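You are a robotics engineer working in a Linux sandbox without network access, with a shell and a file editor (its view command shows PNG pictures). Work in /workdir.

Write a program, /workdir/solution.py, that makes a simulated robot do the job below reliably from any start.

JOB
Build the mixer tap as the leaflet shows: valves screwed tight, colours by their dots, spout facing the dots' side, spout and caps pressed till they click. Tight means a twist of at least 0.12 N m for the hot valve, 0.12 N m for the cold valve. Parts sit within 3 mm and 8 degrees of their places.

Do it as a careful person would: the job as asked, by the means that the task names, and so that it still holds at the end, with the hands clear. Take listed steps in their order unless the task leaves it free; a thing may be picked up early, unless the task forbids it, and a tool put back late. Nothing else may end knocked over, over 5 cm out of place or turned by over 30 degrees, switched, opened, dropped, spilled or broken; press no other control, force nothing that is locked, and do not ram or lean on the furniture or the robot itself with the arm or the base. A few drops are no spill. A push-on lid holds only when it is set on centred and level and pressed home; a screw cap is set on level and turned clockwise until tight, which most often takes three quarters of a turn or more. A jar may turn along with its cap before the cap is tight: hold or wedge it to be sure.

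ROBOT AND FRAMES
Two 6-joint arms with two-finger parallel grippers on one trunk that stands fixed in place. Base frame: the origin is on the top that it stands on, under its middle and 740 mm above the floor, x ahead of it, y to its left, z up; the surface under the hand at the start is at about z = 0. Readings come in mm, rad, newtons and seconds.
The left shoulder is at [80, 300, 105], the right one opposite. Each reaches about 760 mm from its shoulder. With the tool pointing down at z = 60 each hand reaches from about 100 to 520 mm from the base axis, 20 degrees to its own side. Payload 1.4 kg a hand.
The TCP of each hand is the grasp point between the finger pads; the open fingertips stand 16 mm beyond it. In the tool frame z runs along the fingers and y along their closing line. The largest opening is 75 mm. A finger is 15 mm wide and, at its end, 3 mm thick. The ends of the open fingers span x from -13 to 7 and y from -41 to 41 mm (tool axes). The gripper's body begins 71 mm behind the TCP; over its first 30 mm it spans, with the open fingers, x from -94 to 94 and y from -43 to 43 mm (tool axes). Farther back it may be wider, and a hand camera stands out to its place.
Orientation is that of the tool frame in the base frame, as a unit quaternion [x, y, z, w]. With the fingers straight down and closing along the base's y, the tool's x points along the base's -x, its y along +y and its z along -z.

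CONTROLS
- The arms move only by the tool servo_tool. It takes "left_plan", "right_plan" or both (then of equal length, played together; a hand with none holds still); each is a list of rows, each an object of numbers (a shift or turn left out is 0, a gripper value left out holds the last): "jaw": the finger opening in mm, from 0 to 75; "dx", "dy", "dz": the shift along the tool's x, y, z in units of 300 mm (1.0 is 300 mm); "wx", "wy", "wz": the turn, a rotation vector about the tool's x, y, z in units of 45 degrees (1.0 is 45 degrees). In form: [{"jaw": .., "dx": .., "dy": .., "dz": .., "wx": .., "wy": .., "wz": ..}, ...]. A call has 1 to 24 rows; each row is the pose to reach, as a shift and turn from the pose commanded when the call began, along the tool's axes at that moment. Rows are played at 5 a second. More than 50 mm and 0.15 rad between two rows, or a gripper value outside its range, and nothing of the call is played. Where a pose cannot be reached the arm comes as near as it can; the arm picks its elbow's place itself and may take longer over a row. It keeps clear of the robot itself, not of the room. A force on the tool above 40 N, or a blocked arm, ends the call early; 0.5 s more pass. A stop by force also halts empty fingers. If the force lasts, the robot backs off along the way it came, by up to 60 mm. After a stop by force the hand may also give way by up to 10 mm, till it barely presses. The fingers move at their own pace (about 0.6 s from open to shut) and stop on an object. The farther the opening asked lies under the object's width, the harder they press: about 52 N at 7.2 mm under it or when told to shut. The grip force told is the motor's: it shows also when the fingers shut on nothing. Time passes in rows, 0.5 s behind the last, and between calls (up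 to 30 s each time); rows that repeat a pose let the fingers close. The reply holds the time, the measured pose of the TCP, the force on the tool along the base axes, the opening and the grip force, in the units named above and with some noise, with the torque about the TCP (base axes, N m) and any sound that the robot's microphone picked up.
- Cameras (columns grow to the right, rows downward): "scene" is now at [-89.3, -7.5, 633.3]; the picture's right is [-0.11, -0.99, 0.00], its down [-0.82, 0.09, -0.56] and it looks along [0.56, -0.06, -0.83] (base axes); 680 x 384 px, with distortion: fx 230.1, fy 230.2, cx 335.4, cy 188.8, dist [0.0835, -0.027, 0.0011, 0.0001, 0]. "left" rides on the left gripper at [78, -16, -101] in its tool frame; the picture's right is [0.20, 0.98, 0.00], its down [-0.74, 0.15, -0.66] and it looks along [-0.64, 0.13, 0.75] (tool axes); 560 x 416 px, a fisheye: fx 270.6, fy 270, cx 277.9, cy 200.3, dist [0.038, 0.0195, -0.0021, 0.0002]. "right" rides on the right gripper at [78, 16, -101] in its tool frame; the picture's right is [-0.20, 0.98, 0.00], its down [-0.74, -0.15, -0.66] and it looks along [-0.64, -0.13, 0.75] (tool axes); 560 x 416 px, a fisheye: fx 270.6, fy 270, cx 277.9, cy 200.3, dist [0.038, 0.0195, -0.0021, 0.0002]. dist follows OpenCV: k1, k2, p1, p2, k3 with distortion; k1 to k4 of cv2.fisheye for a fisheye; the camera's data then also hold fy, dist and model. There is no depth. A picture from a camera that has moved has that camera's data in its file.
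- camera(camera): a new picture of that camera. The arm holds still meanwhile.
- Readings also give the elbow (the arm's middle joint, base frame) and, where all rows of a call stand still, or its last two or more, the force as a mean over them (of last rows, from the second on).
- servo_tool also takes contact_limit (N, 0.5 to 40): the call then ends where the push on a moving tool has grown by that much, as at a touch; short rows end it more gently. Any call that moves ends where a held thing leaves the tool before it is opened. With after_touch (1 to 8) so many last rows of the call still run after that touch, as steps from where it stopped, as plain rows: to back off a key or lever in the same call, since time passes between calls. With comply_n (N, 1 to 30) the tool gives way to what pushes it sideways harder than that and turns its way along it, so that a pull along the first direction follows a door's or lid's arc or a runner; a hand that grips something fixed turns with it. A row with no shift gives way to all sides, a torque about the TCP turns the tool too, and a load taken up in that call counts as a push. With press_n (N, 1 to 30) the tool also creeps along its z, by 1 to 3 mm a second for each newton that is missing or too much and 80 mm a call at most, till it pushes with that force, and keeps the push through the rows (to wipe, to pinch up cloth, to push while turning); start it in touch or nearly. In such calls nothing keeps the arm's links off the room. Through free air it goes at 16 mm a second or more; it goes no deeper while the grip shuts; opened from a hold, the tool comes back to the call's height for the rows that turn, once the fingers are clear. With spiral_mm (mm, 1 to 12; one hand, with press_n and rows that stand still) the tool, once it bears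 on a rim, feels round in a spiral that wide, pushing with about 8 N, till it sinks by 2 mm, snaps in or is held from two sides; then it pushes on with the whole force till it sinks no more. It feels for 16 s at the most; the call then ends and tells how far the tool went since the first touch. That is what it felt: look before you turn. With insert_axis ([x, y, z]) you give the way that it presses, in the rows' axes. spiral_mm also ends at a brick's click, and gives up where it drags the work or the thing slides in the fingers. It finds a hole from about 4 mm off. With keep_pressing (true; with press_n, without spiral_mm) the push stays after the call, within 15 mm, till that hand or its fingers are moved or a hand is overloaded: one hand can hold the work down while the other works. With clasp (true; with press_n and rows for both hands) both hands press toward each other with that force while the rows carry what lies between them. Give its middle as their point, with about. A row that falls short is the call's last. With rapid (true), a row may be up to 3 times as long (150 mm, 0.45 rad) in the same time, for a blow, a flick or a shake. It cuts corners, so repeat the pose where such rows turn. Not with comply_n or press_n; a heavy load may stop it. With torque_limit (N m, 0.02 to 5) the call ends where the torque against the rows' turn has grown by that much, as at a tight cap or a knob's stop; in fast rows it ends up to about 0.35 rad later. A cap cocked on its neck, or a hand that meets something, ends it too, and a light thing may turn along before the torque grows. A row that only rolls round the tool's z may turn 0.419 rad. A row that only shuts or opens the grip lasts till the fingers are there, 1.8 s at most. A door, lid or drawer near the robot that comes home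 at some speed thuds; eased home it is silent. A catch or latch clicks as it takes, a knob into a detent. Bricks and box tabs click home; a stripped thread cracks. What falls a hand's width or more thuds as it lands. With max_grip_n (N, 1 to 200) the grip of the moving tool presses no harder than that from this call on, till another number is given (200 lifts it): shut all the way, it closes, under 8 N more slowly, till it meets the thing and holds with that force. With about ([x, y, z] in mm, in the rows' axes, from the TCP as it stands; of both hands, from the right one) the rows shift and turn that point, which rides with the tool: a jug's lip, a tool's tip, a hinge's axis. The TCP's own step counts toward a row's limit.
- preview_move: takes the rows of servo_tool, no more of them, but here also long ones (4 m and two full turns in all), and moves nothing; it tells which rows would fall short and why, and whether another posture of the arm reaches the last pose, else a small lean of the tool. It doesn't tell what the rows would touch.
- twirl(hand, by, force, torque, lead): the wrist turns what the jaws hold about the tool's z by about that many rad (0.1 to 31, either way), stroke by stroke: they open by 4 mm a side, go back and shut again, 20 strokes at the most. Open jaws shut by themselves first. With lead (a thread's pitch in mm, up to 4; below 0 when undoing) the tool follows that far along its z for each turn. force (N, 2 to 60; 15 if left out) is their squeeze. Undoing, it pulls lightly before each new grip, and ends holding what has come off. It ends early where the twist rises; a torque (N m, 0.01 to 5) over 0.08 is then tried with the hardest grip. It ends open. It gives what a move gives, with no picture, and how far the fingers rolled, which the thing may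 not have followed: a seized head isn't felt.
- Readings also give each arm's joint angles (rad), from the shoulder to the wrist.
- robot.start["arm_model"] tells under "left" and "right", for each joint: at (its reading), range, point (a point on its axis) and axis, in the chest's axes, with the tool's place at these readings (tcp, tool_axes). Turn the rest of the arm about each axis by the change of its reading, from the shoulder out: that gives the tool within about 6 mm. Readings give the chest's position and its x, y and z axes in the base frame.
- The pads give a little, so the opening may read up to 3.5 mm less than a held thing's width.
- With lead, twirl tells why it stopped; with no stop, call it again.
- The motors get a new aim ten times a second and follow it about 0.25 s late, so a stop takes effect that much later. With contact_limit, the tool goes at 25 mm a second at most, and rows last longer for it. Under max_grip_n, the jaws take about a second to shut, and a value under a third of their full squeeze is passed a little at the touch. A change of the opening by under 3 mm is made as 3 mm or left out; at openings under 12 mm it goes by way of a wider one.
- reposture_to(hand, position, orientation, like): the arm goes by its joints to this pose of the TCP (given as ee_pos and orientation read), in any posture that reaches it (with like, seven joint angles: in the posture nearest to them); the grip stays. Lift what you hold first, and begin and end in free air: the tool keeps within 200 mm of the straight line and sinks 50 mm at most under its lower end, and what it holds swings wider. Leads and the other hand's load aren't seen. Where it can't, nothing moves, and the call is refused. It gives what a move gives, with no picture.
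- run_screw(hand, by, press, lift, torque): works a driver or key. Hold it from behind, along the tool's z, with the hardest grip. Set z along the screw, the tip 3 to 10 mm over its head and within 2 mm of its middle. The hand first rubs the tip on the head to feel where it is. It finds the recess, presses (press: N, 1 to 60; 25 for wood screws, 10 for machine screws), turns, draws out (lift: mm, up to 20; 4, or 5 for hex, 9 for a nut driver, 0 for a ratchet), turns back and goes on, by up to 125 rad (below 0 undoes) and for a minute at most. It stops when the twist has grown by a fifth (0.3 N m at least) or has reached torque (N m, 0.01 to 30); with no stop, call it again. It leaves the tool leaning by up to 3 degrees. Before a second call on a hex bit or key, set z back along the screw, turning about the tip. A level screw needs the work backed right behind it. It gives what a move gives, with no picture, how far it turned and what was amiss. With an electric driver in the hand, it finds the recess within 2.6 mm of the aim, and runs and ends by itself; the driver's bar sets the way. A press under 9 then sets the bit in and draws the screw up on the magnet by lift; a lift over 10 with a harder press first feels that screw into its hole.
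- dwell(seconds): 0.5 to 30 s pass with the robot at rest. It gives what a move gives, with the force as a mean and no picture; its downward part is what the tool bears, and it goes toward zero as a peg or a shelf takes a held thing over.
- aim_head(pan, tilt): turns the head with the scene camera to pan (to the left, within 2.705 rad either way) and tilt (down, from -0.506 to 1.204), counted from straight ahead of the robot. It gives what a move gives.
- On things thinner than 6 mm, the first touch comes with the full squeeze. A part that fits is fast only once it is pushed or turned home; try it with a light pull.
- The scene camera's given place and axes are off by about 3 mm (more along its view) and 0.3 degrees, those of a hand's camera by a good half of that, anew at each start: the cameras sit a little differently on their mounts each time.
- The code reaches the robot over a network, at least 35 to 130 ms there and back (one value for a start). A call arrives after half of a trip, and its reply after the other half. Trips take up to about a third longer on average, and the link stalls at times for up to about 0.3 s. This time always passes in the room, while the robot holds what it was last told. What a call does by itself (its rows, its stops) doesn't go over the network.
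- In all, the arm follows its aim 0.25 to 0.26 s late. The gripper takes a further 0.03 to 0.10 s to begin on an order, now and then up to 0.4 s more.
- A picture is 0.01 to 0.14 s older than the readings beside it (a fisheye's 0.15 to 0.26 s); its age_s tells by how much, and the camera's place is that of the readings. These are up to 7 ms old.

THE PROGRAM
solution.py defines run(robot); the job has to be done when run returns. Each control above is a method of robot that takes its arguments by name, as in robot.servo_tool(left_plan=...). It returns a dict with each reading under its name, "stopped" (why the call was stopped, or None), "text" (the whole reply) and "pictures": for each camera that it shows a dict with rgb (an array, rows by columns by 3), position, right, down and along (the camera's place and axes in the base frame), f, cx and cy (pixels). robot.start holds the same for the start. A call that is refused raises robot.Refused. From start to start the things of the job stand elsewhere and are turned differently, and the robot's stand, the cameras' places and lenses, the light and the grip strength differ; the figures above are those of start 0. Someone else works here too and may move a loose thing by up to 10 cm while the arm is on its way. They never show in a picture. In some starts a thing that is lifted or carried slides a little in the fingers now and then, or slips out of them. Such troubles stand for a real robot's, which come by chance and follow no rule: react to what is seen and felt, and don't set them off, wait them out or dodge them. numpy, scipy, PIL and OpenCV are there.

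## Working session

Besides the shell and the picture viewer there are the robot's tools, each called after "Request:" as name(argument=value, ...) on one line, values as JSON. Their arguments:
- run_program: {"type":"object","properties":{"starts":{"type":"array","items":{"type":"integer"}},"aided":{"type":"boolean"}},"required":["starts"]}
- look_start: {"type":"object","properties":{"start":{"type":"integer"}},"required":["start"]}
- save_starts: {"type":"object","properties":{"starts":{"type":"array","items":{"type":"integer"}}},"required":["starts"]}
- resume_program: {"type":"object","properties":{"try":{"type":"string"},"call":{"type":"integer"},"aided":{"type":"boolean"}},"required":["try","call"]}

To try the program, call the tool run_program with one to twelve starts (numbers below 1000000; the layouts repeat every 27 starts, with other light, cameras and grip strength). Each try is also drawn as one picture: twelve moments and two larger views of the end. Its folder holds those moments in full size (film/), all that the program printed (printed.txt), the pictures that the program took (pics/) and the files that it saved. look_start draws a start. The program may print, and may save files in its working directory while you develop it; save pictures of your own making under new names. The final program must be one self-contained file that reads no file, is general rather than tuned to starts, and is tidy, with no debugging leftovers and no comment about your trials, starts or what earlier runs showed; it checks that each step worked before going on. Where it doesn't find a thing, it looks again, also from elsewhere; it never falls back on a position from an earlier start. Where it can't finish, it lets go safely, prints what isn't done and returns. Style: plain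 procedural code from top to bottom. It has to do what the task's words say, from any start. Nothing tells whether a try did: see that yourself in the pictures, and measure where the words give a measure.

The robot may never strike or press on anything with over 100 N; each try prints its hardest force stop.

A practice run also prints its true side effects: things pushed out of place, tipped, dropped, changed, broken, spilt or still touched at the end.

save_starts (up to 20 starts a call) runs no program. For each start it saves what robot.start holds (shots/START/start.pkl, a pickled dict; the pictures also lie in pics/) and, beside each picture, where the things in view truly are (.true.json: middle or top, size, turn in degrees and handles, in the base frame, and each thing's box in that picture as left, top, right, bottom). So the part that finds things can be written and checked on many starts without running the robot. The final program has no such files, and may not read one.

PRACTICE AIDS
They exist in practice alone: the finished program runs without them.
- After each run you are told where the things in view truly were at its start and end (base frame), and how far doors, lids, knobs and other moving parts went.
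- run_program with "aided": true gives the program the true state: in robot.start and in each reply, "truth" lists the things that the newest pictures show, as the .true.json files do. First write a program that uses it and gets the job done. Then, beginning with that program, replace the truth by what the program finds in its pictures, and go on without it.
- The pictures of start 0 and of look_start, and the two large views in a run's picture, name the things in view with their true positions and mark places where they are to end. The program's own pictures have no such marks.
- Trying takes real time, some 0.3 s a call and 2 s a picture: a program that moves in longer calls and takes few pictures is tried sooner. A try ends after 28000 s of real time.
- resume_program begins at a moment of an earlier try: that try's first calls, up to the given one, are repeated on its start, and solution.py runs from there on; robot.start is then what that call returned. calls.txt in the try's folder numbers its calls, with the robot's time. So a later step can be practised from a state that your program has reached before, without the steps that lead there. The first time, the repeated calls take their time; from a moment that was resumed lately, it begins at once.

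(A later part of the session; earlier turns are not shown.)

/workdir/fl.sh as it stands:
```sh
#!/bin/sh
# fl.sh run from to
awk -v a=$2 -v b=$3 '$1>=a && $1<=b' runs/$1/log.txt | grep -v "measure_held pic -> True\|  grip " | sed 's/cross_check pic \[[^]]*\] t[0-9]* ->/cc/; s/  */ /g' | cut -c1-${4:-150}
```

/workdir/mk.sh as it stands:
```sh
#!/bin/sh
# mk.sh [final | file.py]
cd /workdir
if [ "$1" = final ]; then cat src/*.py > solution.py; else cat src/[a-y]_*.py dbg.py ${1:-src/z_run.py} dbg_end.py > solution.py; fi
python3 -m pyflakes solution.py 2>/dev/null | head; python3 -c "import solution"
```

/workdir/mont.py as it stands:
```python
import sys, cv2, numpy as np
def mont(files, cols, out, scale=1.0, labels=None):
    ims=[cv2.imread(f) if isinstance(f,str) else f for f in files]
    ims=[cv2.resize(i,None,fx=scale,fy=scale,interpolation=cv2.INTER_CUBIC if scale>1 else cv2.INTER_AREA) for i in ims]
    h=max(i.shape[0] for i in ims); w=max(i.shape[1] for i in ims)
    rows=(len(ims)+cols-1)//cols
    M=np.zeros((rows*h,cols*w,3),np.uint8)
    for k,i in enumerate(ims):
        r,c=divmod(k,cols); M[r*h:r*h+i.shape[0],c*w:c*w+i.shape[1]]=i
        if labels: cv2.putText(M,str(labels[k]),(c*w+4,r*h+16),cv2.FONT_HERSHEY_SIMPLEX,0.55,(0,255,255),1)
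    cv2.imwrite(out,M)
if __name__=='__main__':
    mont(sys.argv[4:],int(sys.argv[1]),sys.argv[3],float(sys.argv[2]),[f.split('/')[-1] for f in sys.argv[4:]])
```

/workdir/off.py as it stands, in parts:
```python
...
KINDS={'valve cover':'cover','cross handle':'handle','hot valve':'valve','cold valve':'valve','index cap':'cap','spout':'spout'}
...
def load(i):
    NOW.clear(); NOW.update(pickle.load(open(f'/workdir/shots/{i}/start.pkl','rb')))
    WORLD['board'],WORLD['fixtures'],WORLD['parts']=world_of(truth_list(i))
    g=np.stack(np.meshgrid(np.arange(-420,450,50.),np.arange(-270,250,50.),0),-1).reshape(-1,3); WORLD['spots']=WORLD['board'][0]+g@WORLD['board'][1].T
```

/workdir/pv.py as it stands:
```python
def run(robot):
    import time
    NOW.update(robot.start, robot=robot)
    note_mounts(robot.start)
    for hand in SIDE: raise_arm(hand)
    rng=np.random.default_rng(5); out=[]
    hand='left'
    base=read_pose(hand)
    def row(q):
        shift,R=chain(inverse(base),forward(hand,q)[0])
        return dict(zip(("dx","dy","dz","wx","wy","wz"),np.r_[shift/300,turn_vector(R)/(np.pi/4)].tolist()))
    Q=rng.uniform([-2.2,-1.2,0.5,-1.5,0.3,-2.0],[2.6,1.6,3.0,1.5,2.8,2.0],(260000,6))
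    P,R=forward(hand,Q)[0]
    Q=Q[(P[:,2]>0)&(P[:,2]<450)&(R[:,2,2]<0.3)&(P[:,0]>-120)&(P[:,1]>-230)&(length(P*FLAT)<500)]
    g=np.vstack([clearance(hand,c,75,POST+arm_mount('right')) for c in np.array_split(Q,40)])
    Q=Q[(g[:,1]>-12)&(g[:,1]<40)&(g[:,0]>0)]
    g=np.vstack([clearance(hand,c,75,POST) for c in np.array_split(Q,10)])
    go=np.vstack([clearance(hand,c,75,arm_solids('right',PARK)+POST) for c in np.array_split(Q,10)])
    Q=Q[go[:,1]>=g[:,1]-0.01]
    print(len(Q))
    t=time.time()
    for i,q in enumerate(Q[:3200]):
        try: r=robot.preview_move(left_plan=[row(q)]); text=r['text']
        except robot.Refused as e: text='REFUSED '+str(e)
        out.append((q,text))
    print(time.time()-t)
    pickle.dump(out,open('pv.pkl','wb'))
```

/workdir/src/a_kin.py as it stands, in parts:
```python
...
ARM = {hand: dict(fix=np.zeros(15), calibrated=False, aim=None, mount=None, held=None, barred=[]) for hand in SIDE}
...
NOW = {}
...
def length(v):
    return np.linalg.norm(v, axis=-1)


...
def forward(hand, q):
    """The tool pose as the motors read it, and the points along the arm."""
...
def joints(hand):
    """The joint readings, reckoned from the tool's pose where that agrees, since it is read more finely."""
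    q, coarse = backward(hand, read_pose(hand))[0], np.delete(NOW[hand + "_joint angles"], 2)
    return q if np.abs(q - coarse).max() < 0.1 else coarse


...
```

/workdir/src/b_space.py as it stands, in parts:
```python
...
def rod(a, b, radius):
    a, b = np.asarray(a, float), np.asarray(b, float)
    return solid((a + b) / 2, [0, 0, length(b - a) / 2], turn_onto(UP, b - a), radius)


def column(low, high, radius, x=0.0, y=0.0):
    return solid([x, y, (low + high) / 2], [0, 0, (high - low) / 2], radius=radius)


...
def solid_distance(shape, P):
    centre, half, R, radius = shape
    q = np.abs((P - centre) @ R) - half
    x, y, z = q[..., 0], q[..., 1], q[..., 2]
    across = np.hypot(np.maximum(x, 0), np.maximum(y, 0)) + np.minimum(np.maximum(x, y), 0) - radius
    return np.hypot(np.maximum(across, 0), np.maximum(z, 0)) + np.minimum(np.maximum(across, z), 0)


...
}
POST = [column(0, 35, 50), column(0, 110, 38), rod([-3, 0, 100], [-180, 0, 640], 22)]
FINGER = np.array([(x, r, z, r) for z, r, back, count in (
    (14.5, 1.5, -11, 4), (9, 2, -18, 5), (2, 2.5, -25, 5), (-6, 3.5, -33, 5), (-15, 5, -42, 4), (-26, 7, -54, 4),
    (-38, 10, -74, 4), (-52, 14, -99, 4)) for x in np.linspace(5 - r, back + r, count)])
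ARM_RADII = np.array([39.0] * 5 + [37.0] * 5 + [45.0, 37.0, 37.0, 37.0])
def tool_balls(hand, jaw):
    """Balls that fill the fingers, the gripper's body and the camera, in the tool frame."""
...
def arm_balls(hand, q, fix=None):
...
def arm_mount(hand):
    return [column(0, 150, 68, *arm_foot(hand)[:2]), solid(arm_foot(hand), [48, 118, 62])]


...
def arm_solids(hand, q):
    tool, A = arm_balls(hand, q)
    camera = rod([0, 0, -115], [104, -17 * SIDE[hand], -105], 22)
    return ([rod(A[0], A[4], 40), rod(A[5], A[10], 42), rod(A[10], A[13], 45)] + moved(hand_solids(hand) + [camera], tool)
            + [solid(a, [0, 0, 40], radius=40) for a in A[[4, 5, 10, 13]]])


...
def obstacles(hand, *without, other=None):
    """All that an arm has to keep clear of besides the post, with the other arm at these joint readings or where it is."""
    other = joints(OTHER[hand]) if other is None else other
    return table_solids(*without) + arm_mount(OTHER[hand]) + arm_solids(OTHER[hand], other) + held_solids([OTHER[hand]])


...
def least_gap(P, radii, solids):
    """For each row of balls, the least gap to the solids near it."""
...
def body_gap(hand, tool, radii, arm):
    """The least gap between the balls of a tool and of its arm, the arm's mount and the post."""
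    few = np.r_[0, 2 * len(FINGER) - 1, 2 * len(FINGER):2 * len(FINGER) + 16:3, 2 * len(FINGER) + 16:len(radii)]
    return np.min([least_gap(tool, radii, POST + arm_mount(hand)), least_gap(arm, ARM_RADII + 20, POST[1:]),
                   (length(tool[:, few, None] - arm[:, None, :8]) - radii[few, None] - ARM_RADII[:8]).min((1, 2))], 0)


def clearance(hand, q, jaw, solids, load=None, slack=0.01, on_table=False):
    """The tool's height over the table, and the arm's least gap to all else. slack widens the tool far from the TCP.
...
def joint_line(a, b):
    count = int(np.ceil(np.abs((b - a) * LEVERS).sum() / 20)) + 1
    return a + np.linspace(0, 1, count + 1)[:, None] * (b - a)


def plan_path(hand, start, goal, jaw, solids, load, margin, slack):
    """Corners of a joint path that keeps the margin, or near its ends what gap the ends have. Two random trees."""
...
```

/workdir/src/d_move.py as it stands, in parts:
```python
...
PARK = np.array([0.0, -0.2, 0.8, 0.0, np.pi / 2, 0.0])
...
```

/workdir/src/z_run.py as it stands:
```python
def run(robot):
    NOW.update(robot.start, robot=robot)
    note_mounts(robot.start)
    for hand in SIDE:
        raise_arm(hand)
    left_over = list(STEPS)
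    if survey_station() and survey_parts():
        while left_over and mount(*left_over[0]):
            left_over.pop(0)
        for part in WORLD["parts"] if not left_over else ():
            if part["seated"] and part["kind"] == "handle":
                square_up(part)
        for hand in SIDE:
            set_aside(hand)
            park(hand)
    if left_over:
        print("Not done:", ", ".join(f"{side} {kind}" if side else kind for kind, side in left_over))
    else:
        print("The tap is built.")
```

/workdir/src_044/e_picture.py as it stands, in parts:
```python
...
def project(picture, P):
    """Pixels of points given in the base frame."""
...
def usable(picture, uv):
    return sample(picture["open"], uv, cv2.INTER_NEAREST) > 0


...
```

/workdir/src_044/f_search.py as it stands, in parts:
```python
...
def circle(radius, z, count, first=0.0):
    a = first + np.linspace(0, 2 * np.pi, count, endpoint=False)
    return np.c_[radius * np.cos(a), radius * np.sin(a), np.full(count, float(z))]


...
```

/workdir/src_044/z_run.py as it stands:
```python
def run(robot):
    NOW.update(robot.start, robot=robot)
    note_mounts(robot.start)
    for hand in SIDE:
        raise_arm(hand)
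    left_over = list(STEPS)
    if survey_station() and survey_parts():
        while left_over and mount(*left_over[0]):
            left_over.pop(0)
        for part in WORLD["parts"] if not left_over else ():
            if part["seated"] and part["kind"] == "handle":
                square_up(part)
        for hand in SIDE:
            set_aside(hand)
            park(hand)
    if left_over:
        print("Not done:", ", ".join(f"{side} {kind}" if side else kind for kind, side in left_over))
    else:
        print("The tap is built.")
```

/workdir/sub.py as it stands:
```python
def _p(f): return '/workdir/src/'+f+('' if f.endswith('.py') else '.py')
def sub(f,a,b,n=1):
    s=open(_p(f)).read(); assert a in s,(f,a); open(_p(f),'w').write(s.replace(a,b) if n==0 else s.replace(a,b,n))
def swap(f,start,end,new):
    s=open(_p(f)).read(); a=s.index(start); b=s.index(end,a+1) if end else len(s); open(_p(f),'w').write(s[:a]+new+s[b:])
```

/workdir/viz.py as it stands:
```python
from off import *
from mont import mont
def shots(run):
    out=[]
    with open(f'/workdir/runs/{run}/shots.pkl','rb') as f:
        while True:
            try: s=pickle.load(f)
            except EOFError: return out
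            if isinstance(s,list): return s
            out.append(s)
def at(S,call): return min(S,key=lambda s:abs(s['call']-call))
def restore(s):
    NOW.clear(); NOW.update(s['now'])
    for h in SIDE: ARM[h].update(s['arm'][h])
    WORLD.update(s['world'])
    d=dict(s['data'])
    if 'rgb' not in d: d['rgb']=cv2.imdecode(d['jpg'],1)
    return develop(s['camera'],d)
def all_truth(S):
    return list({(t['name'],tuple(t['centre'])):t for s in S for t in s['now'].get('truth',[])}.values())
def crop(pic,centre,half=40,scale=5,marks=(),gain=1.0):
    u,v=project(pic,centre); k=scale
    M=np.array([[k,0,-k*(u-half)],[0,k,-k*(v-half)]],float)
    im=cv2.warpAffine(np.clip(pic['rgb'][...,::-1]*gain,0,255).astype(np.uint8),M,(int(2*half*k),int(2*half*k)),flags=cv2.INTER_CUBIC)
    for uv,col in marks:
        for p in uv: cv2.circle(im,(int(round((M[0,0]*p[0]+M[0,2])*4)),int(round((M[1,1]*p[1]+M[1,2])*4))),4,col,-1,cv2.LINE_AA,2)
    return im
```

```bash
cd /workdir; for x in "033_start3 285" "043_start4 231" "044_start12 486" "044_start13 277"; do set -- $x; echo "== $x"; ./fl.sh $1 $(($2-8)) $(($2+14)) 130 | grep -v "inspect\|refit\|pick_up ->"; done 2>&1 | head -50; grep -B4 -A3 "meet the robot" runs/048_start15/log.txt runs/048_start17/log.txt runs/048_start14/log.txt runs/048_start9/log.txt runs/048_start5/log.txt runs/048_start7/log.txt| cut -c1-170 | head -24
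```

```text
== 033_start3 285
 280 lower left [436.3 415.3 16.9] t134 6 [-0.7 -0.3 0.7] 8 -> True at [435.8 415.8 16.4] F [-1. -1. 0.8] w 42.1
 284 put_in_place left cold
 284 feed left [75. -0. 47.] t0
 285 STOP stopped in row 5 (left hand): the held thing left the tool; the commanded pose is now the measured one 
 285 feed -> None 
 285 put_in_place -> False 
 289 look_at [447.3 348. 0. ] 240 330 -> pic 
 289 plan_for [cold valve [451.6 331.2 15.2] t98] cold -> [cold valve [451.6 331.2 15.2] t98, plan left w46 j62 s-2.7 tool [432.6 
 289 pick_up cold valve [451.6 331.2 15.2] t98 plan left w46 j62 s-2.7 tool [432.6 317.9 24.6] lean 41 spot [367.4 447. 15.9]
 298 lower left [434.4 317.3 23.6] t138 6 [-0.5 0.4 0.7] 8 -> True at [433.9 316.5 22.6] F [0.1 1.7 0.2] w 62.0
== 043_start4 231
 228 lower right [ 600.4 -137.7 25.3] t172 6 [-0.1 -0.1 1. ] 8 -> True at [ 599.6 -137.8 22.9] F [4.8 0.9 0.6] w 62.1
 231 STOP stopped in row 1 (right hand): the held thing left the tool; the commanded pose is now the measured one 
 234 look_at [ 597.9 -163.9 0. ] 240 330 -> pic 
 234 plan_for [cold valve [ 585.7 -142.5 15. ] t98] cold -> [None, None] 
 234 mount -> False 
 236 cpu 79.702879037
== 044_start12 486
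 484 lower right [ 280.5 -366. 19.1] t160 6 [-0.3 -0.1 0.9] 8 -> True at [ 280.2 -366.4 18.6] F [ 1.5 -0.2 0. ] w 55.2
 486 STOP stopped in row 6 (right hand): the held thing left the tool; the commanded pose is now the measured one 
 487 plan_for [ cover [ 677.6 -394.3 0.5] t1] hot -> [ cover [ 677.6 -394.3 0.5] t1, plan right w37 j55 s-0.8 tool [ 662. -398.7 1
 487 pick_up cover [ 677.6 -394.3 0.5] t1 plan right w37 j55 s-0.8 tool [ 662. -398.7 17.5] lean 46
 497 lower right [ 661.8 -398.2 19.4] t133 6 [-0.7 -0.2 0.7] 8 -> True at [ 662.5 -398.3 19.8] F [-4.1 1.5 0.2] w 55.2
== 044_start13 277
 272 lower left [222.1 179.4 19. ] t160 6 [-0.1 0.3 0.9] 8 -> True at [222.7 179.2 18.4] F [-1.1 1.6 -0.2] w 55.2
 276 measure_held -> True shift [-0.3 -0.4 -0.3] turn [-0.2 0.4 0.2]
 276 put_in_place left hot False
 276 feed left [-75. 0. 62.] t0
 277 STOP stopped in row 4 (left hand): the held thing left the tool; the commanded pose is now the measured one 
 277 feed -> False 
 277 feed left [-75. 0. 62.] t0
 279 feed -> False 
 279 put_in_place -> False 
 279 plan_for [ cover [694. 415.2 -0.6] t0] hot -> [ cover [694. 415.2 -0.6] t0, plan left w37 j55 s-0.8 tool [680.8 407.5 16.8] l
 279 pick_up cover [694. 415.2 -0.6] t0 plan left w37 j55 s-0.8 tool [680.8 407.5 16.8] lean 44
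 287 lower left [681.3 406. 16.7] t137 6 [-0.6 -0.3 0.7] 8 -> True at [681.9 405.9 16.7] F [-5.5 -0.6 -0.6] w 54.8
 291 measure_held -> True shift [-2.4 -0.5 0.2] turn [ 0.4 -2.1 0.1]
 291 put_in_place left hot False
 291 feed left [-75. 0. 62.] t0
runs/048_start9/log.txt- 143  look_at [-144.  180.   13.] 150 240 -> pic 
runs/048_start9/log.txt- 145  look_at [-144.  180.   13.] 200 300 -> pic 
runs/048_start9/log.txt- 145  DROP spout h 72 tilt 35 spot [-120.9  144.5    0. ] ([-144.0, 180.0, 13.0], 114.0, 93)
runs/048_start9/log.txt- 145  pick_up  handle [448.9 155.8  -0.3] t0 plan left w57 j75 s-0.2 tool [446.9 160.7  19. ] lean 20
runs/048_start9/log.txt: 147   STOP None ["left hand out of reach, approached as far as the arm can: row 4 (row 4: the arm would meet the robot's body; short by 23.0 mm a
runs/048_start9/log.txt: 149   STOP None ["left hand out of reach, approached as far as the arm can: row 3 (row 3: the arm would meet the robot's body; short by 18.0 mm a
runs/048_start9/log.txt: 151   STOP None ["left hand out of reach, approached as far as the arm can: row 3 (row 3: the arm would meet the robot's body; short by 12.0 mm a
runs/048_start9/log.txt: 153   STOP None ["left hand out of reach, approached as far as the arm can: row 3 (row 3: the arm would meet the robot's body; short by 18.0 mm a
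runs/048_start9/log.txt- 154  pick_up -> False 
runs/048_start9/log.txt- 154  pick_up  handle [448.9 155.8  -0.3] t0 plan left w57 j75 s-0.2 tool [444.  153.9  19. ] lean 19
runs/048_start9/log.txt: 155   STOP None ["left hand out of reach, approached as far as the arm can: row 4 (row 4: the arm would meet the robot's body; short by 26.0 mm a
runs/048_start9/log.txt: 157   STOP None ["left hand out of reach, approached as far as the arm can: row 3 (row 3: the arm would meet the robot's body; short by 3.0 mm an
runs/048_start9/log.txt: 159   STOP None ["left hand out of reach, approached as far as the arm can: row 3 (row 3: the arm would meet the robot's body; short by 6.0 mm an
runs/048_start9/log.txt- 164   refit pic  handle [448.9 155.8  -0.3] t0 -> False 
runs/048_start9/log.txt- 164  pick_up -> False 
runs/048_start9/log.txt- 164  pick_up  cover [354.1  37.6  -0.6] t0 plan left w37 j55 s-0.4 tool [350.5  41.3  18.6] lean 19
--
runs/048_start7/log.txt- 233   grip 17.7 at [467.8 460.7  37.8] F [ 0.4  0.  -1.7] w 17.7
runs/048_start7/log.txt- 234   measure_held -> True shift [-0.1  0.3 -0.5] turn [-0.2 -0.1  0.1]
runs/048_start7/log.txt- 234  pick_up -> True 
runs/048_start7/log.txt- 238  SOUND heard: thud
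runs/048_start7/log.txt: 242   STOP None ["left hand out of reach, approached as far as the arm can: row 23 (row 23: the arm would meet the robot's body; short by 8.0 mm 
runs/048_start7/log.txt- 247  look_at [-55.1 135.8   0. ] 240 330 -> pic 
runs/048_start7/log.txt- 249  look_at [-88.  64.   6.] 150 240 -> pic 
```

```bash
cd /workdir; python3 - <<'F'
from viz import *
S=shots('048_start9'); s=at(S,145); restore(s); h='left'
q0=joints(h); print(q0,NOW['left_joint angles'],np.degrees(ARM[h]['fix'][:6]))
s2=at(S,164); restore(s2); q1=joints(h); restore(s); print(q1)
path=plan_path(h,q0,q1,75,obstacles(h),None,36,0.02)
print(path)
for q in joint_line(path[0],path[1])[:16:2]:
    (p,R),arm=arm_balls(h,q,np.zeros(15)); b=tool_balls(h,75); T=p+b[:,:3]@R.T
    print(q,p.round(),clearance(h,q,75,[])[0].round(),[(solid_distance(sh,T)-b[:,3]).min().round() for sh in POST+arm_mount(h)],(solid_distance(POST[2],arm)-ARM_RADII).round()[4:].astype(int))
S=shots('048_start7'); s=at(S,247); restore(s); print(joints(h))
F
```

```text
[ 2.95  0.14  1.8   1.42  1.76 -1.11] [2.955, 0.138, 0.0, 1.796, 1.421, 1.758, -1.103] [-0.15 -0.07 -0.59 -2.63 -0.02  1.18]
[0.42 0.42 1.54 0.97 1.82 0.73]
[array([ 2.95,  0.14,  1.8 ,  1.42,  1.76, -1.11]), array([ 2.7 , -0.17,  1.24,  1.08,  1.68, -0.54]), array([ 2.49, -0.4 ,  1.02,  0.95,  1.78, -0.22]), array([ 1.75, -0.27,  0.77,  0.51,  1.61, -0.45]), array([0.42, 0.42, 1.54, 0.97, 1.82, 0.73])]
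[ 2.95  0.14  1.8   1.42  1.76 -1.11] [-161.  188.  115.] [ 91. 105.] [np.float64(202.0), np.float64(183.0), np.float64(123.0), np.float64(128.0), np.float64(142.0)] [242 240 221 210 207 213 220 231 260 272]
[ 2.94  0.12  1.77  1.4   1.75 -1.08] [-170.  184.  122.] [101. 106.] [np.float64(207.0), np.float64(186.0), np.float64(121.0), np.float64(136.0), np.float64(153.0)] [244 242 221 208 204 208 213 225 254 266]
[ 2.93  0.11  1.74  1.39  1.75 -1.05] [-177.  180.  131.] [108. 107.] [np.float64(212.0), np.float64(189.0), np.float64(120.0), np.float64(144.0), np.float64(164.0)] [245 245 222 207 201 203 207 220 248 260]
[ 2.91  0.09  1.71  1.37  1.74 -1.02] [-185.  176.  140.] [116. 108.] [np.float64(218.0), np.float64(192.0), np.float64(119.0), np.float64(152.0), np.float64(175.0)] [247 248 224 207 198 199 200 214 241 253]
[ 2.9   0.08  1.68  1.35  1.74 -0.99] [-192.  172.  149.] [125. 109.] [np.float64(224.0), np.float64(195.0), np.float64(118.0), np.float64(160.0), np.float64(187.0)] [248 251 225 207 196 194 194 207 234 245]
[ 2.89  0.06  1.65  1.33  1.74 -0.96] [-199.  168.  160.] [134. 110.] [np.float64(231.0), np.float64(199.0), np.float64(117.0), np.float64(169.0), np.float64(198.0)] [250 254 228 207 194 190 188 201 227 237]
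[ 2.88  0.04  1.62  1.32  1.73 -0.93] [-205.  164.  171.] [145. 111.] [np.float64(239.0), np.float64(202.0), np.float64(116.0), np.float64(177.0), np.float64(210.0)] [252 258 230 208 193 187 182 195 219 228]
[ 2.86  0.03  1.6   1.3   1.73 -0.9 ] [-211.  160.  182.] [156. 112.] [np.float64(247.0), np.float64(206.0), np.float64(115.0), np.float64(186.0), np.float64(222.0)] [254 262 233 209 192 183 176 189 211 219]
[ 2.59  0.12  1.77  1.35  1.82 -0.83]
```

```bash
cd /workdir; python3 - <<'F'
s=open('pv.py').read()
a=s.index("    Q=rng.uniform"); b=s.index("    print(len(Q))")
s=s[:a]+"""    Q=rng.uniform([1.6,-0.8,0.5,-1.5,0.3,-2.0],[3.0,1.2,3.0,1.5,2.8,2.0],(12000,6))
    P,R=forward(hand,Q)[0]
    Q=Q[(P[:,2]>0)&(P[:,2]<800)&(P[:,0]<0)&(P[:,1]>-100)&(P[:,0]>-420)&(P[:,1]<330)]
    g=np.vstack([clearance(hand,c,75,arm_solids('right',PARK)) for c in np.array_split(Q,40)])
    Q=Q[(g[:,1]>3)&(g[:,0]>0)]
"""+s[b:].replace("3200","1200")
open('pv.py','w').write(s)
F
./mk.sh pv.py
```

```text
(no output)
```

Request:
run_program(starts=[9], aided=true)

```text
start 9: the program ran to its end; ended at 61 s after 1204 calls; force stops 0; side effects: none; picture: runs/049_start9/film.png
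truly, at the start (base frame, mm): valve cover middle [353.0, 36.0, 13.0], turned 120.0 degrees; cross handle middle [447.0, 155.0, 9.0], turned 111.0 degrees; valve cover middle [101.0, -59.0, 13.0], turned 171.0 degrees; cross handle middle [-66.0, -81.0, 9.0], turned 57.0 degrees; hot valve middle [502.0, 233.0, 42.0], turned -135.0 degrees; index cap middle [79.0, 2.0, 6.0], turned 50.0 degrees; cold valve middle [630.0, 248.0, 11.0], turned 102.0 degrees; index cap middle [457.0, 413.0, 6.0], turned -154.0 degrees; spout middle [224.0, -69.0, 88.0], turned -135.0 degrees; tap leaflet middle [571.0, -44.0, 133.0], turned -139.0 degrees
truly, at the end (base frame, mm): valve cover middle [353.0, 36.0, 13.0], turned 120.0 degrees; cross handle middle [447.0, 155.0, 9.0], turned 111.0 degrees; valve cover middle [101.0, -59.0, 13.0], turned 171.0 degrees; cross handle middle [-66.0, -81.0, 9.0], turned 57.0 degrees; hot valve middle [502.0, 233.0, 42.0], turned -135.0 degrees; index cap middle [79.0, 2.0, 6.0], turned 50.0 degrees; cold valve middle [630.0, 248.0, 11.0], turned 102.0 degrees; index cap middle [457.0, 413.0, 6.0], turned -154.0 degrees; spout middle [224.0, -69.0, 88.0], turned -135.0 degrees
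2668
152.8029022216797
```

```bash
cd /workdir; python3 - <<'F'
from off import *
import re
load(0)
out=pickle.load(open('runs/049_start9/pv.pkl','rb'))
Q=np.array([q for q,t in out]); ok=np.array([('every row' in t) or ('another posture' in t) for q,t in out])
print(len(Q),(~ok).sum())
(p,R),arm=arm_balls('left',Q); b=tool_balls('left',75); T=p[:,None]+b[:,:3]@R.transpose(0,2,1)
g=clearance('left',Q,75,[])[:,1]
for i in np.nonzero(~ok)[0][:25]: print(Q[i],p[i].round(),arm[i,10].round(),g[i].round(),re.search(r'row 1: ([^;]*)',out[i][1])[1][-22:])
F
```

```text
1200 48
[ 2.26  0.16  0.95 -1.22  2.05 -0.74] [-29.  30. 738.] [-103.  103.  528.] 16.0  meet the robot's body
[ 2.24  0.14  0.6  -0.34  1.01 -0.17] [-190.  115.  774.] [-49. 162. 589.] 5.0 (1 is at the shoulder)
[ 2.08 -0.18  1.53 -0.91  0.51  0.88] [-217.  134.  577.] [-37. 125. 476.] 31.0 (1 is at the shoulder)
[ 1.88 -0.04  0.98 -0.21  1.82  0.66] [-35. -48. 718.] [  8. 135. 562.] 7.0  meet the robot's body
[ 2.23  0.05  0.77 -0.29  2.68  0.13] [ -1. -17. 688.] [-46. 164. 579.] 5.0  meet the robot's body
[ 1.6  -0.04  0.7   0.46  0.55  0.75] [-105.   57.  629.] [ 57. 188. 599.] 36.0 (1 is at the shoulder)
[2.2  0.01 0.56 1.18 1.11 1.45] [-209.  122.  568.] [ -0. 217. 608.] 33.0 (1 is at the shoulder)
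[ 2.17 -0.11  0.94  0.27  2.11 -1.57] [-14. -23. 663.] [-16. 190. 576.] 20.0  meet the robot's body
[ 1.67 -0.16  1.   -0.01  0.65  0.74] [-115.   65.  653.] [ 48. 182. 574.] 39.0 (1 is at the shoulder)
[ 2.3  -0.24  1.4  -0.36  0.39 -1.36] [-238.  172.  629.] [-47. 181. 513.] 5.0  meet the robot's body
[ 1.83  0.19  0.75 -1.01  0.81 -1.35] [-79. 103. 781.] [ -0.  75. 557.] 61.0  meet the robot's body
[ 2.18  0.01  0.76 -0.32  0.99 -0.37] [-165.  114.  769.] [-25. 178. 587.] 19.0 (1 is at the shoulder)
[1.9  0.06 0.56 0.52 2.11 1.15] [ -5. -49. 687.] [ 18. 178. 603.] 23.0 the arm is stretched
[ 2.    0.3   0.71 -1.15  0.53  1.04] [-205.  115.  666.] [-55.  51. 538.] 7.0 (1 is at the shoulder)
[ 2.69  0.04  0.96 -0.68  2.69 -1.44] [-82.  43. 653.] [-122.  211.  553.] 31.0 (1 is at the shoulder)
[ 2.71 -0.29  1.79 -1.28  2.51  1.27] [-115.  100.  634.] [-108.  223.  435.] 44.0 (1 is at the shoulder)
[ 2.12  0.11  0.75 -0.37  1.21  1.53] [-179.   99.  762.] [-41. 134. 573.] 50.0 (1 is at the shoulder)
[ 2.33  0.23  0.87 -0.55  0.8   0.08] [-307.   87.  668.] [-127.  104.  527.] 5.0 (1 is at the shoulder)
[ 2.16  0.13  1.03 -1.32  1.88 -0.55] [-21.  50. 749.] [-82.  89. 521.] 12.0  meet the robot's body
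[ 2.52  0.39  0.73 -1.13  1.86 -0.68] [-179.   39.  736.] [-197.  118.  510.] 15.0  meet the robot's body
[ 2.03 -0.05  1.05 -0.4   0.73 -1.22] [-167.   58.  720.] [-21. 137. 551.] 10.0  meet the robot's body
[ 1.86 -0.21  1.53 -0.8   1.04  0.8 ] [-137.   31.  641.] [  6. 121. 482.] 9.0 (1 is at the shoulder)
[2.64 0.15 0.5  0.18 2.7  1.04] [-147.   33.  700.] [-82. 222. 597.] 11.0 the arm is stretched
[ 2.16  0.26  0.53 -0.03  2.42  1.8 ] [-58. -50. 741.] [-61. 120. 577.] 48.0 (1 is at the shoulder)
[ 2.26 -0.2   0.97  0.42  1.1   0.09] [-202.  105.  621.] [ -1. 226. 581.] 37.0 (1 is at the shoulder)
```

```bash
cd /workdir; python3 - <<'F'
from off import *
import re
load(0)
out=pickle.load(open('runs/049_start9/pv.pkl','rb'))
Q=np.array([q for q,t in out]); ok=np.array([('every row' in t) or ('another posture' in t) for q,t in out])
P0=list(POST)
for x,lo,hi,r in ((-125,590,760,75),(-130,600,720,60),(-140,600,700,70),(-130,590,700,75),(-140,580,720,85)):
    POST[:]=P0+[column(lo,hi,r,x)]
    g=clearance('left',Q,75,[])[:,1]
    print(x,lo,hi,r,'bad left',(~ok&(g>1)).sum(),np.sort(g[~ok&(g>1)]).round(),'good lost',(ok&(g<1)).sum())
F
```

```text
-125 590 760 75 bad left 0 [] good lost 82
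-130 600 720 60 bad left 0 [] good lost 42
-140 600 700 70 bad left 0 [] good lost 62
-130 590 700 75 bad left 0 [] good lost 79
-140 580 720 85 bad left 0 [] good lost 109
```

```bash
cd /workdir; python3 - <<'F'
from sub import *
sub('b_space','''rod([-3, 0, 100], [-180, 0, 640], 22)]
''','''rod([-3, 0, 100], [-180, 0, 640], 22)]
HEAD = [column(600, 720, 60, -130)]
''')
sub('b_space','least_gap(tool, radii, POST + arm_mount(hand)), least_gap(arm, ARM_RADII + 20, POST[1:])','least_gap(tool, radii, POST + HEAD + arm_mount(hand)), least_gap(arm, ARM_RADII + 20, POST + HEAD)')
F
cat > d1.py <<'F'
from viz import *
rows=[]
for run in sorted(glob.glob('runs/048*')):
    run=run[5:]
    for s in shots(run):
        if 'dropped' not in s['tag']: continue
        eye=np.array(s['data']['position'])
        for t in s['now'].get('truth',[]):
            k=KINDS.get(t['name'])
            if k and k!='valve' and t['tilt']>20 and length(eye-t['centre'])<(420 if k=='spout' else 330): rows.append((k,t['tilt'],run,s['call'],t,s))
pickle.dump(rows,open('flips.pkl','wb'))
import collections
print(collections.Counter((r[0],r[1]) for r in rows))
ims=[]; cnt=collections.Counter()
for k,tilt,run,c,t,s in sorted(rows,key=lambda r:(r[0],r[1],length(np.array(r[5]['data']['position'])-r[4]['centre']))):
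    if k=='spout' or cnt[k,tilt]>=(6 if k=='cover' else 3): continue
    pic=restore(s); uv=project(pic,np.array(t['centre'],float))
    if not usable(pic,uv[None])[0]: continue
    cnt[k,tilt]+=1
    ims.append(crop(pic,np.array(t['centre'],float),50,2.2))
while len(ims)%6: ims.append(ims[0]*0)
cv2.imwrite('v/a.png',np.vstack([np.hstack(ims[k:k+6]) for k in range(0,len(ims),6)]))
F
python3 d1.py
```

```text
Counter({('cover', 180): 25, ('spout', 93): 23, ('cover', 90): 9, ('spout', 89): 8, ('handle', 180): 8, ('cap', 90): 4})
```

View /workdir/v/a.png

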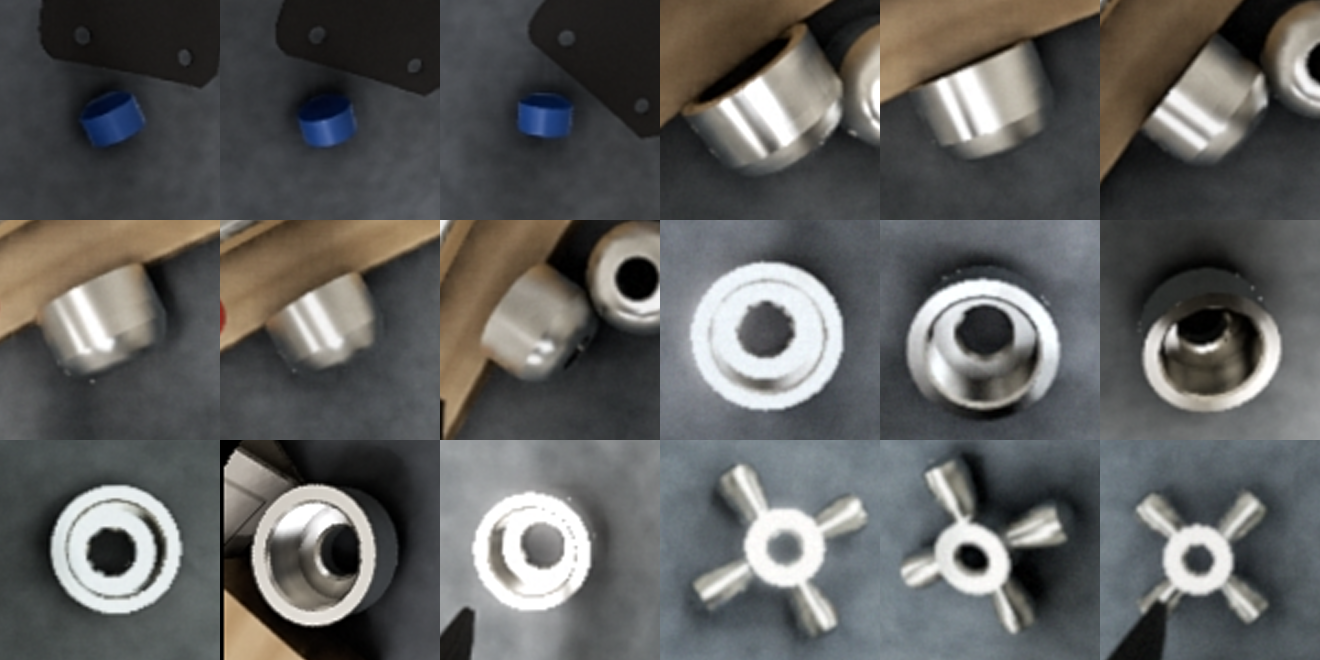

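```bash
cd /workdir; cat > d2.py <<'F'
from viz import *
rows=[r for r in pickle.load(open('flips.pkl','rb')) if r[0]=='spout']
ims=[];seen=set()
for k,tilt,run,c,t,s in rows:
    if run in seen or 'dropped spout' not in s['tag']: continue
    pic=restore(s); P=np.array(t['centre'],float)
    if not usable(pic,project(pic,P+circle(60,0,8))).mean()>0.8: continue
    seen.add(run); a=crop(pic,P,120,1.05)
    m=dict(pic,rgb=(np.stack([pic['stuff'][n] for n in('brass','metal','table')],-1)*255*pic['open'][...,None]))
    ims.append(np.vstack([a,crop(m,P,120,1.05)])); print(run,c,t)
cv2.imwrite('v/a.png',np.hstack(ims))
F
python3 d2.py | cut -c1-200; cat src/h_survey.py
```

```text
048_start14 99 {'name': 'spout', 'centre': [414.0, -402.0, 13.0], 'size': [32.0, 118.0, 161.0], 'yaw': -177.0, 'tilt': 93, 'foot_top_z': [-8.0, 34.0]}
048_start15 108 {'name': 'spout', 'centre': [249.0, -259.0, 13.0], 'size': [32.0, 118.0, 161.0], 'yaw': 66.0, 'tilt': 93, 'foot_top_z': [-8.0, 34.0]}
048_start17 97 {'name': 'spout', 'centre': [46.0, 202.0, 40.0], 'size': [32.0, 118.0, 161.0], 'yaw': -110.0, 'tilt': 89, 'foot_top_z': [-10.0, 89.0]}
048_start5 179 {'name': 'spout', 'centre': [294.0, -478.0, 13.0], 'size': [32.0, 118.0, 161.0], 'yaw': 141.0, 'tilt': 93, 'foot_top_z': [-8.0, 34.0]}
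048_start7 90 {'name': 'spout', 'centre': [375.0, -299.0, 13.0], 'size': [32.0, 118.0, 161.0], 'yaw': 136.0, 'tilt': 93, 'foot_top_z': [-8.0, 34.0]}
048_start9 139 {'name': 'spout', 'centre': [-144.0, 180.0, 13.0], 'size': [32.0, 118.0, 161.0], 'yaw': 114.0, 'tilt': 93, 'foot_top_z': [-8.0, 34.0]}
# ------------------------------------------------------------------ survey of the table

PLATES = [solid(arm_foot(hand), [38, 103, 3]) for hand in SIDE]


def find_fixture(pictures, name, turns, least, extent=340):
    """Looks for a fixture at these turns from the board and within extent of it, and notes it if it shows well enough."""
    yaws = turns + (yaw_of(WORLD["board"][1]) if WORLD["board"] else 0)
    rough = locate(pictures, name, WORLD["board"][0] if WORLD["board"] else MIDDLE, extent, 5, yaws)[0][1]
    score, pose = locate(pictures, name, rough[0], 14, 2, yaw_of(rough[1]) + np.radians(np.arange(-4, 5)))[0]
    if score > least:
        WORLD["fixtures"][name] = pose
    return score > least


def without(pictures, *names):
    solids = [s for name in names if name in WORLD["fixtures"] for s in moved(SOLIDS[name], WORLD["fixtures"][name])]
    return [cover_solids(picture, solids) for picture in pictures]


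def find_station(pictures):
    """Finds the board, the leaflet, the table's edges and the spout's stand. Beyond the table may be walls."""
    pictures, WORLD["board"] = [cover_solids(picture, POST + PLATES) for picture in pictures], None
    if not find_fixture(pictures, "board", np.radians(np.arange(0, 360, 4)), 0.35, 600):
        return False
    board = WORLD["board"] = WORLD["board_guess"] = WORLD["fixtures"]["board"]
    pictures = without(pictures, "board")
    find_fixture(pictures, "leaflet", np.radians(np.arange(-24, 25, 3)), 0.25, 500)
    WORLD["edges"] = [sign * np.array([table_edge(without(pictures, "leaflet"), sign * way) for way in np.eye(3)[:2]])
                      for sign in (-1, 1)]
    (left, front), (right, back) = WORLD["edges"]
    for name, x, y, turned in (("wall", 0, back, 0), ("wall 2", left - 45, 0, 1), ("wall 3", right + 45, 0, -1)):
        WORLD["fixtures"][name] = chain(board, (np.array([x, y, 0]), rot(2, turned * np.pi / 2)))
    cells = WORLD["cells"] = board[0] + patch(np.arange(left + 40, right - 30, 50), np.arange(front + 40, back - 30, 50), 0) @ board[1].T
    WORLD["spots"] = cells[(length(cells - board[0]) < 480) & on_table(cells, 85)]
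    find_fixture(pictures, "stand", YAWS[::6], 0.3)
    find_fixture(without(pictures, "stand"), "block", YAWS[:7:6], 0.45)
    return "stand" in WORLD["fixtures"] and "leaflet" in WORLD["fixtures"]


def survey_station():
    """Looks over the table with the head, and again from other angles if something stays unfound."""
    pictures = []
    for pans, tilt in (((-0.65, 0.0, 0.65), 1.0), ((-1.0, -0.3, 0.3, 1.0), 0.8), ((-0.5, 0.5), 1.2)):
        for pan in pans:
            call("aim_head", pan=pan, tilt=tilt)
            pictures.append(photograph("scene"))
        if find_station(pictures):
            break
    return "stand" in WORLD["fixtures"]
```

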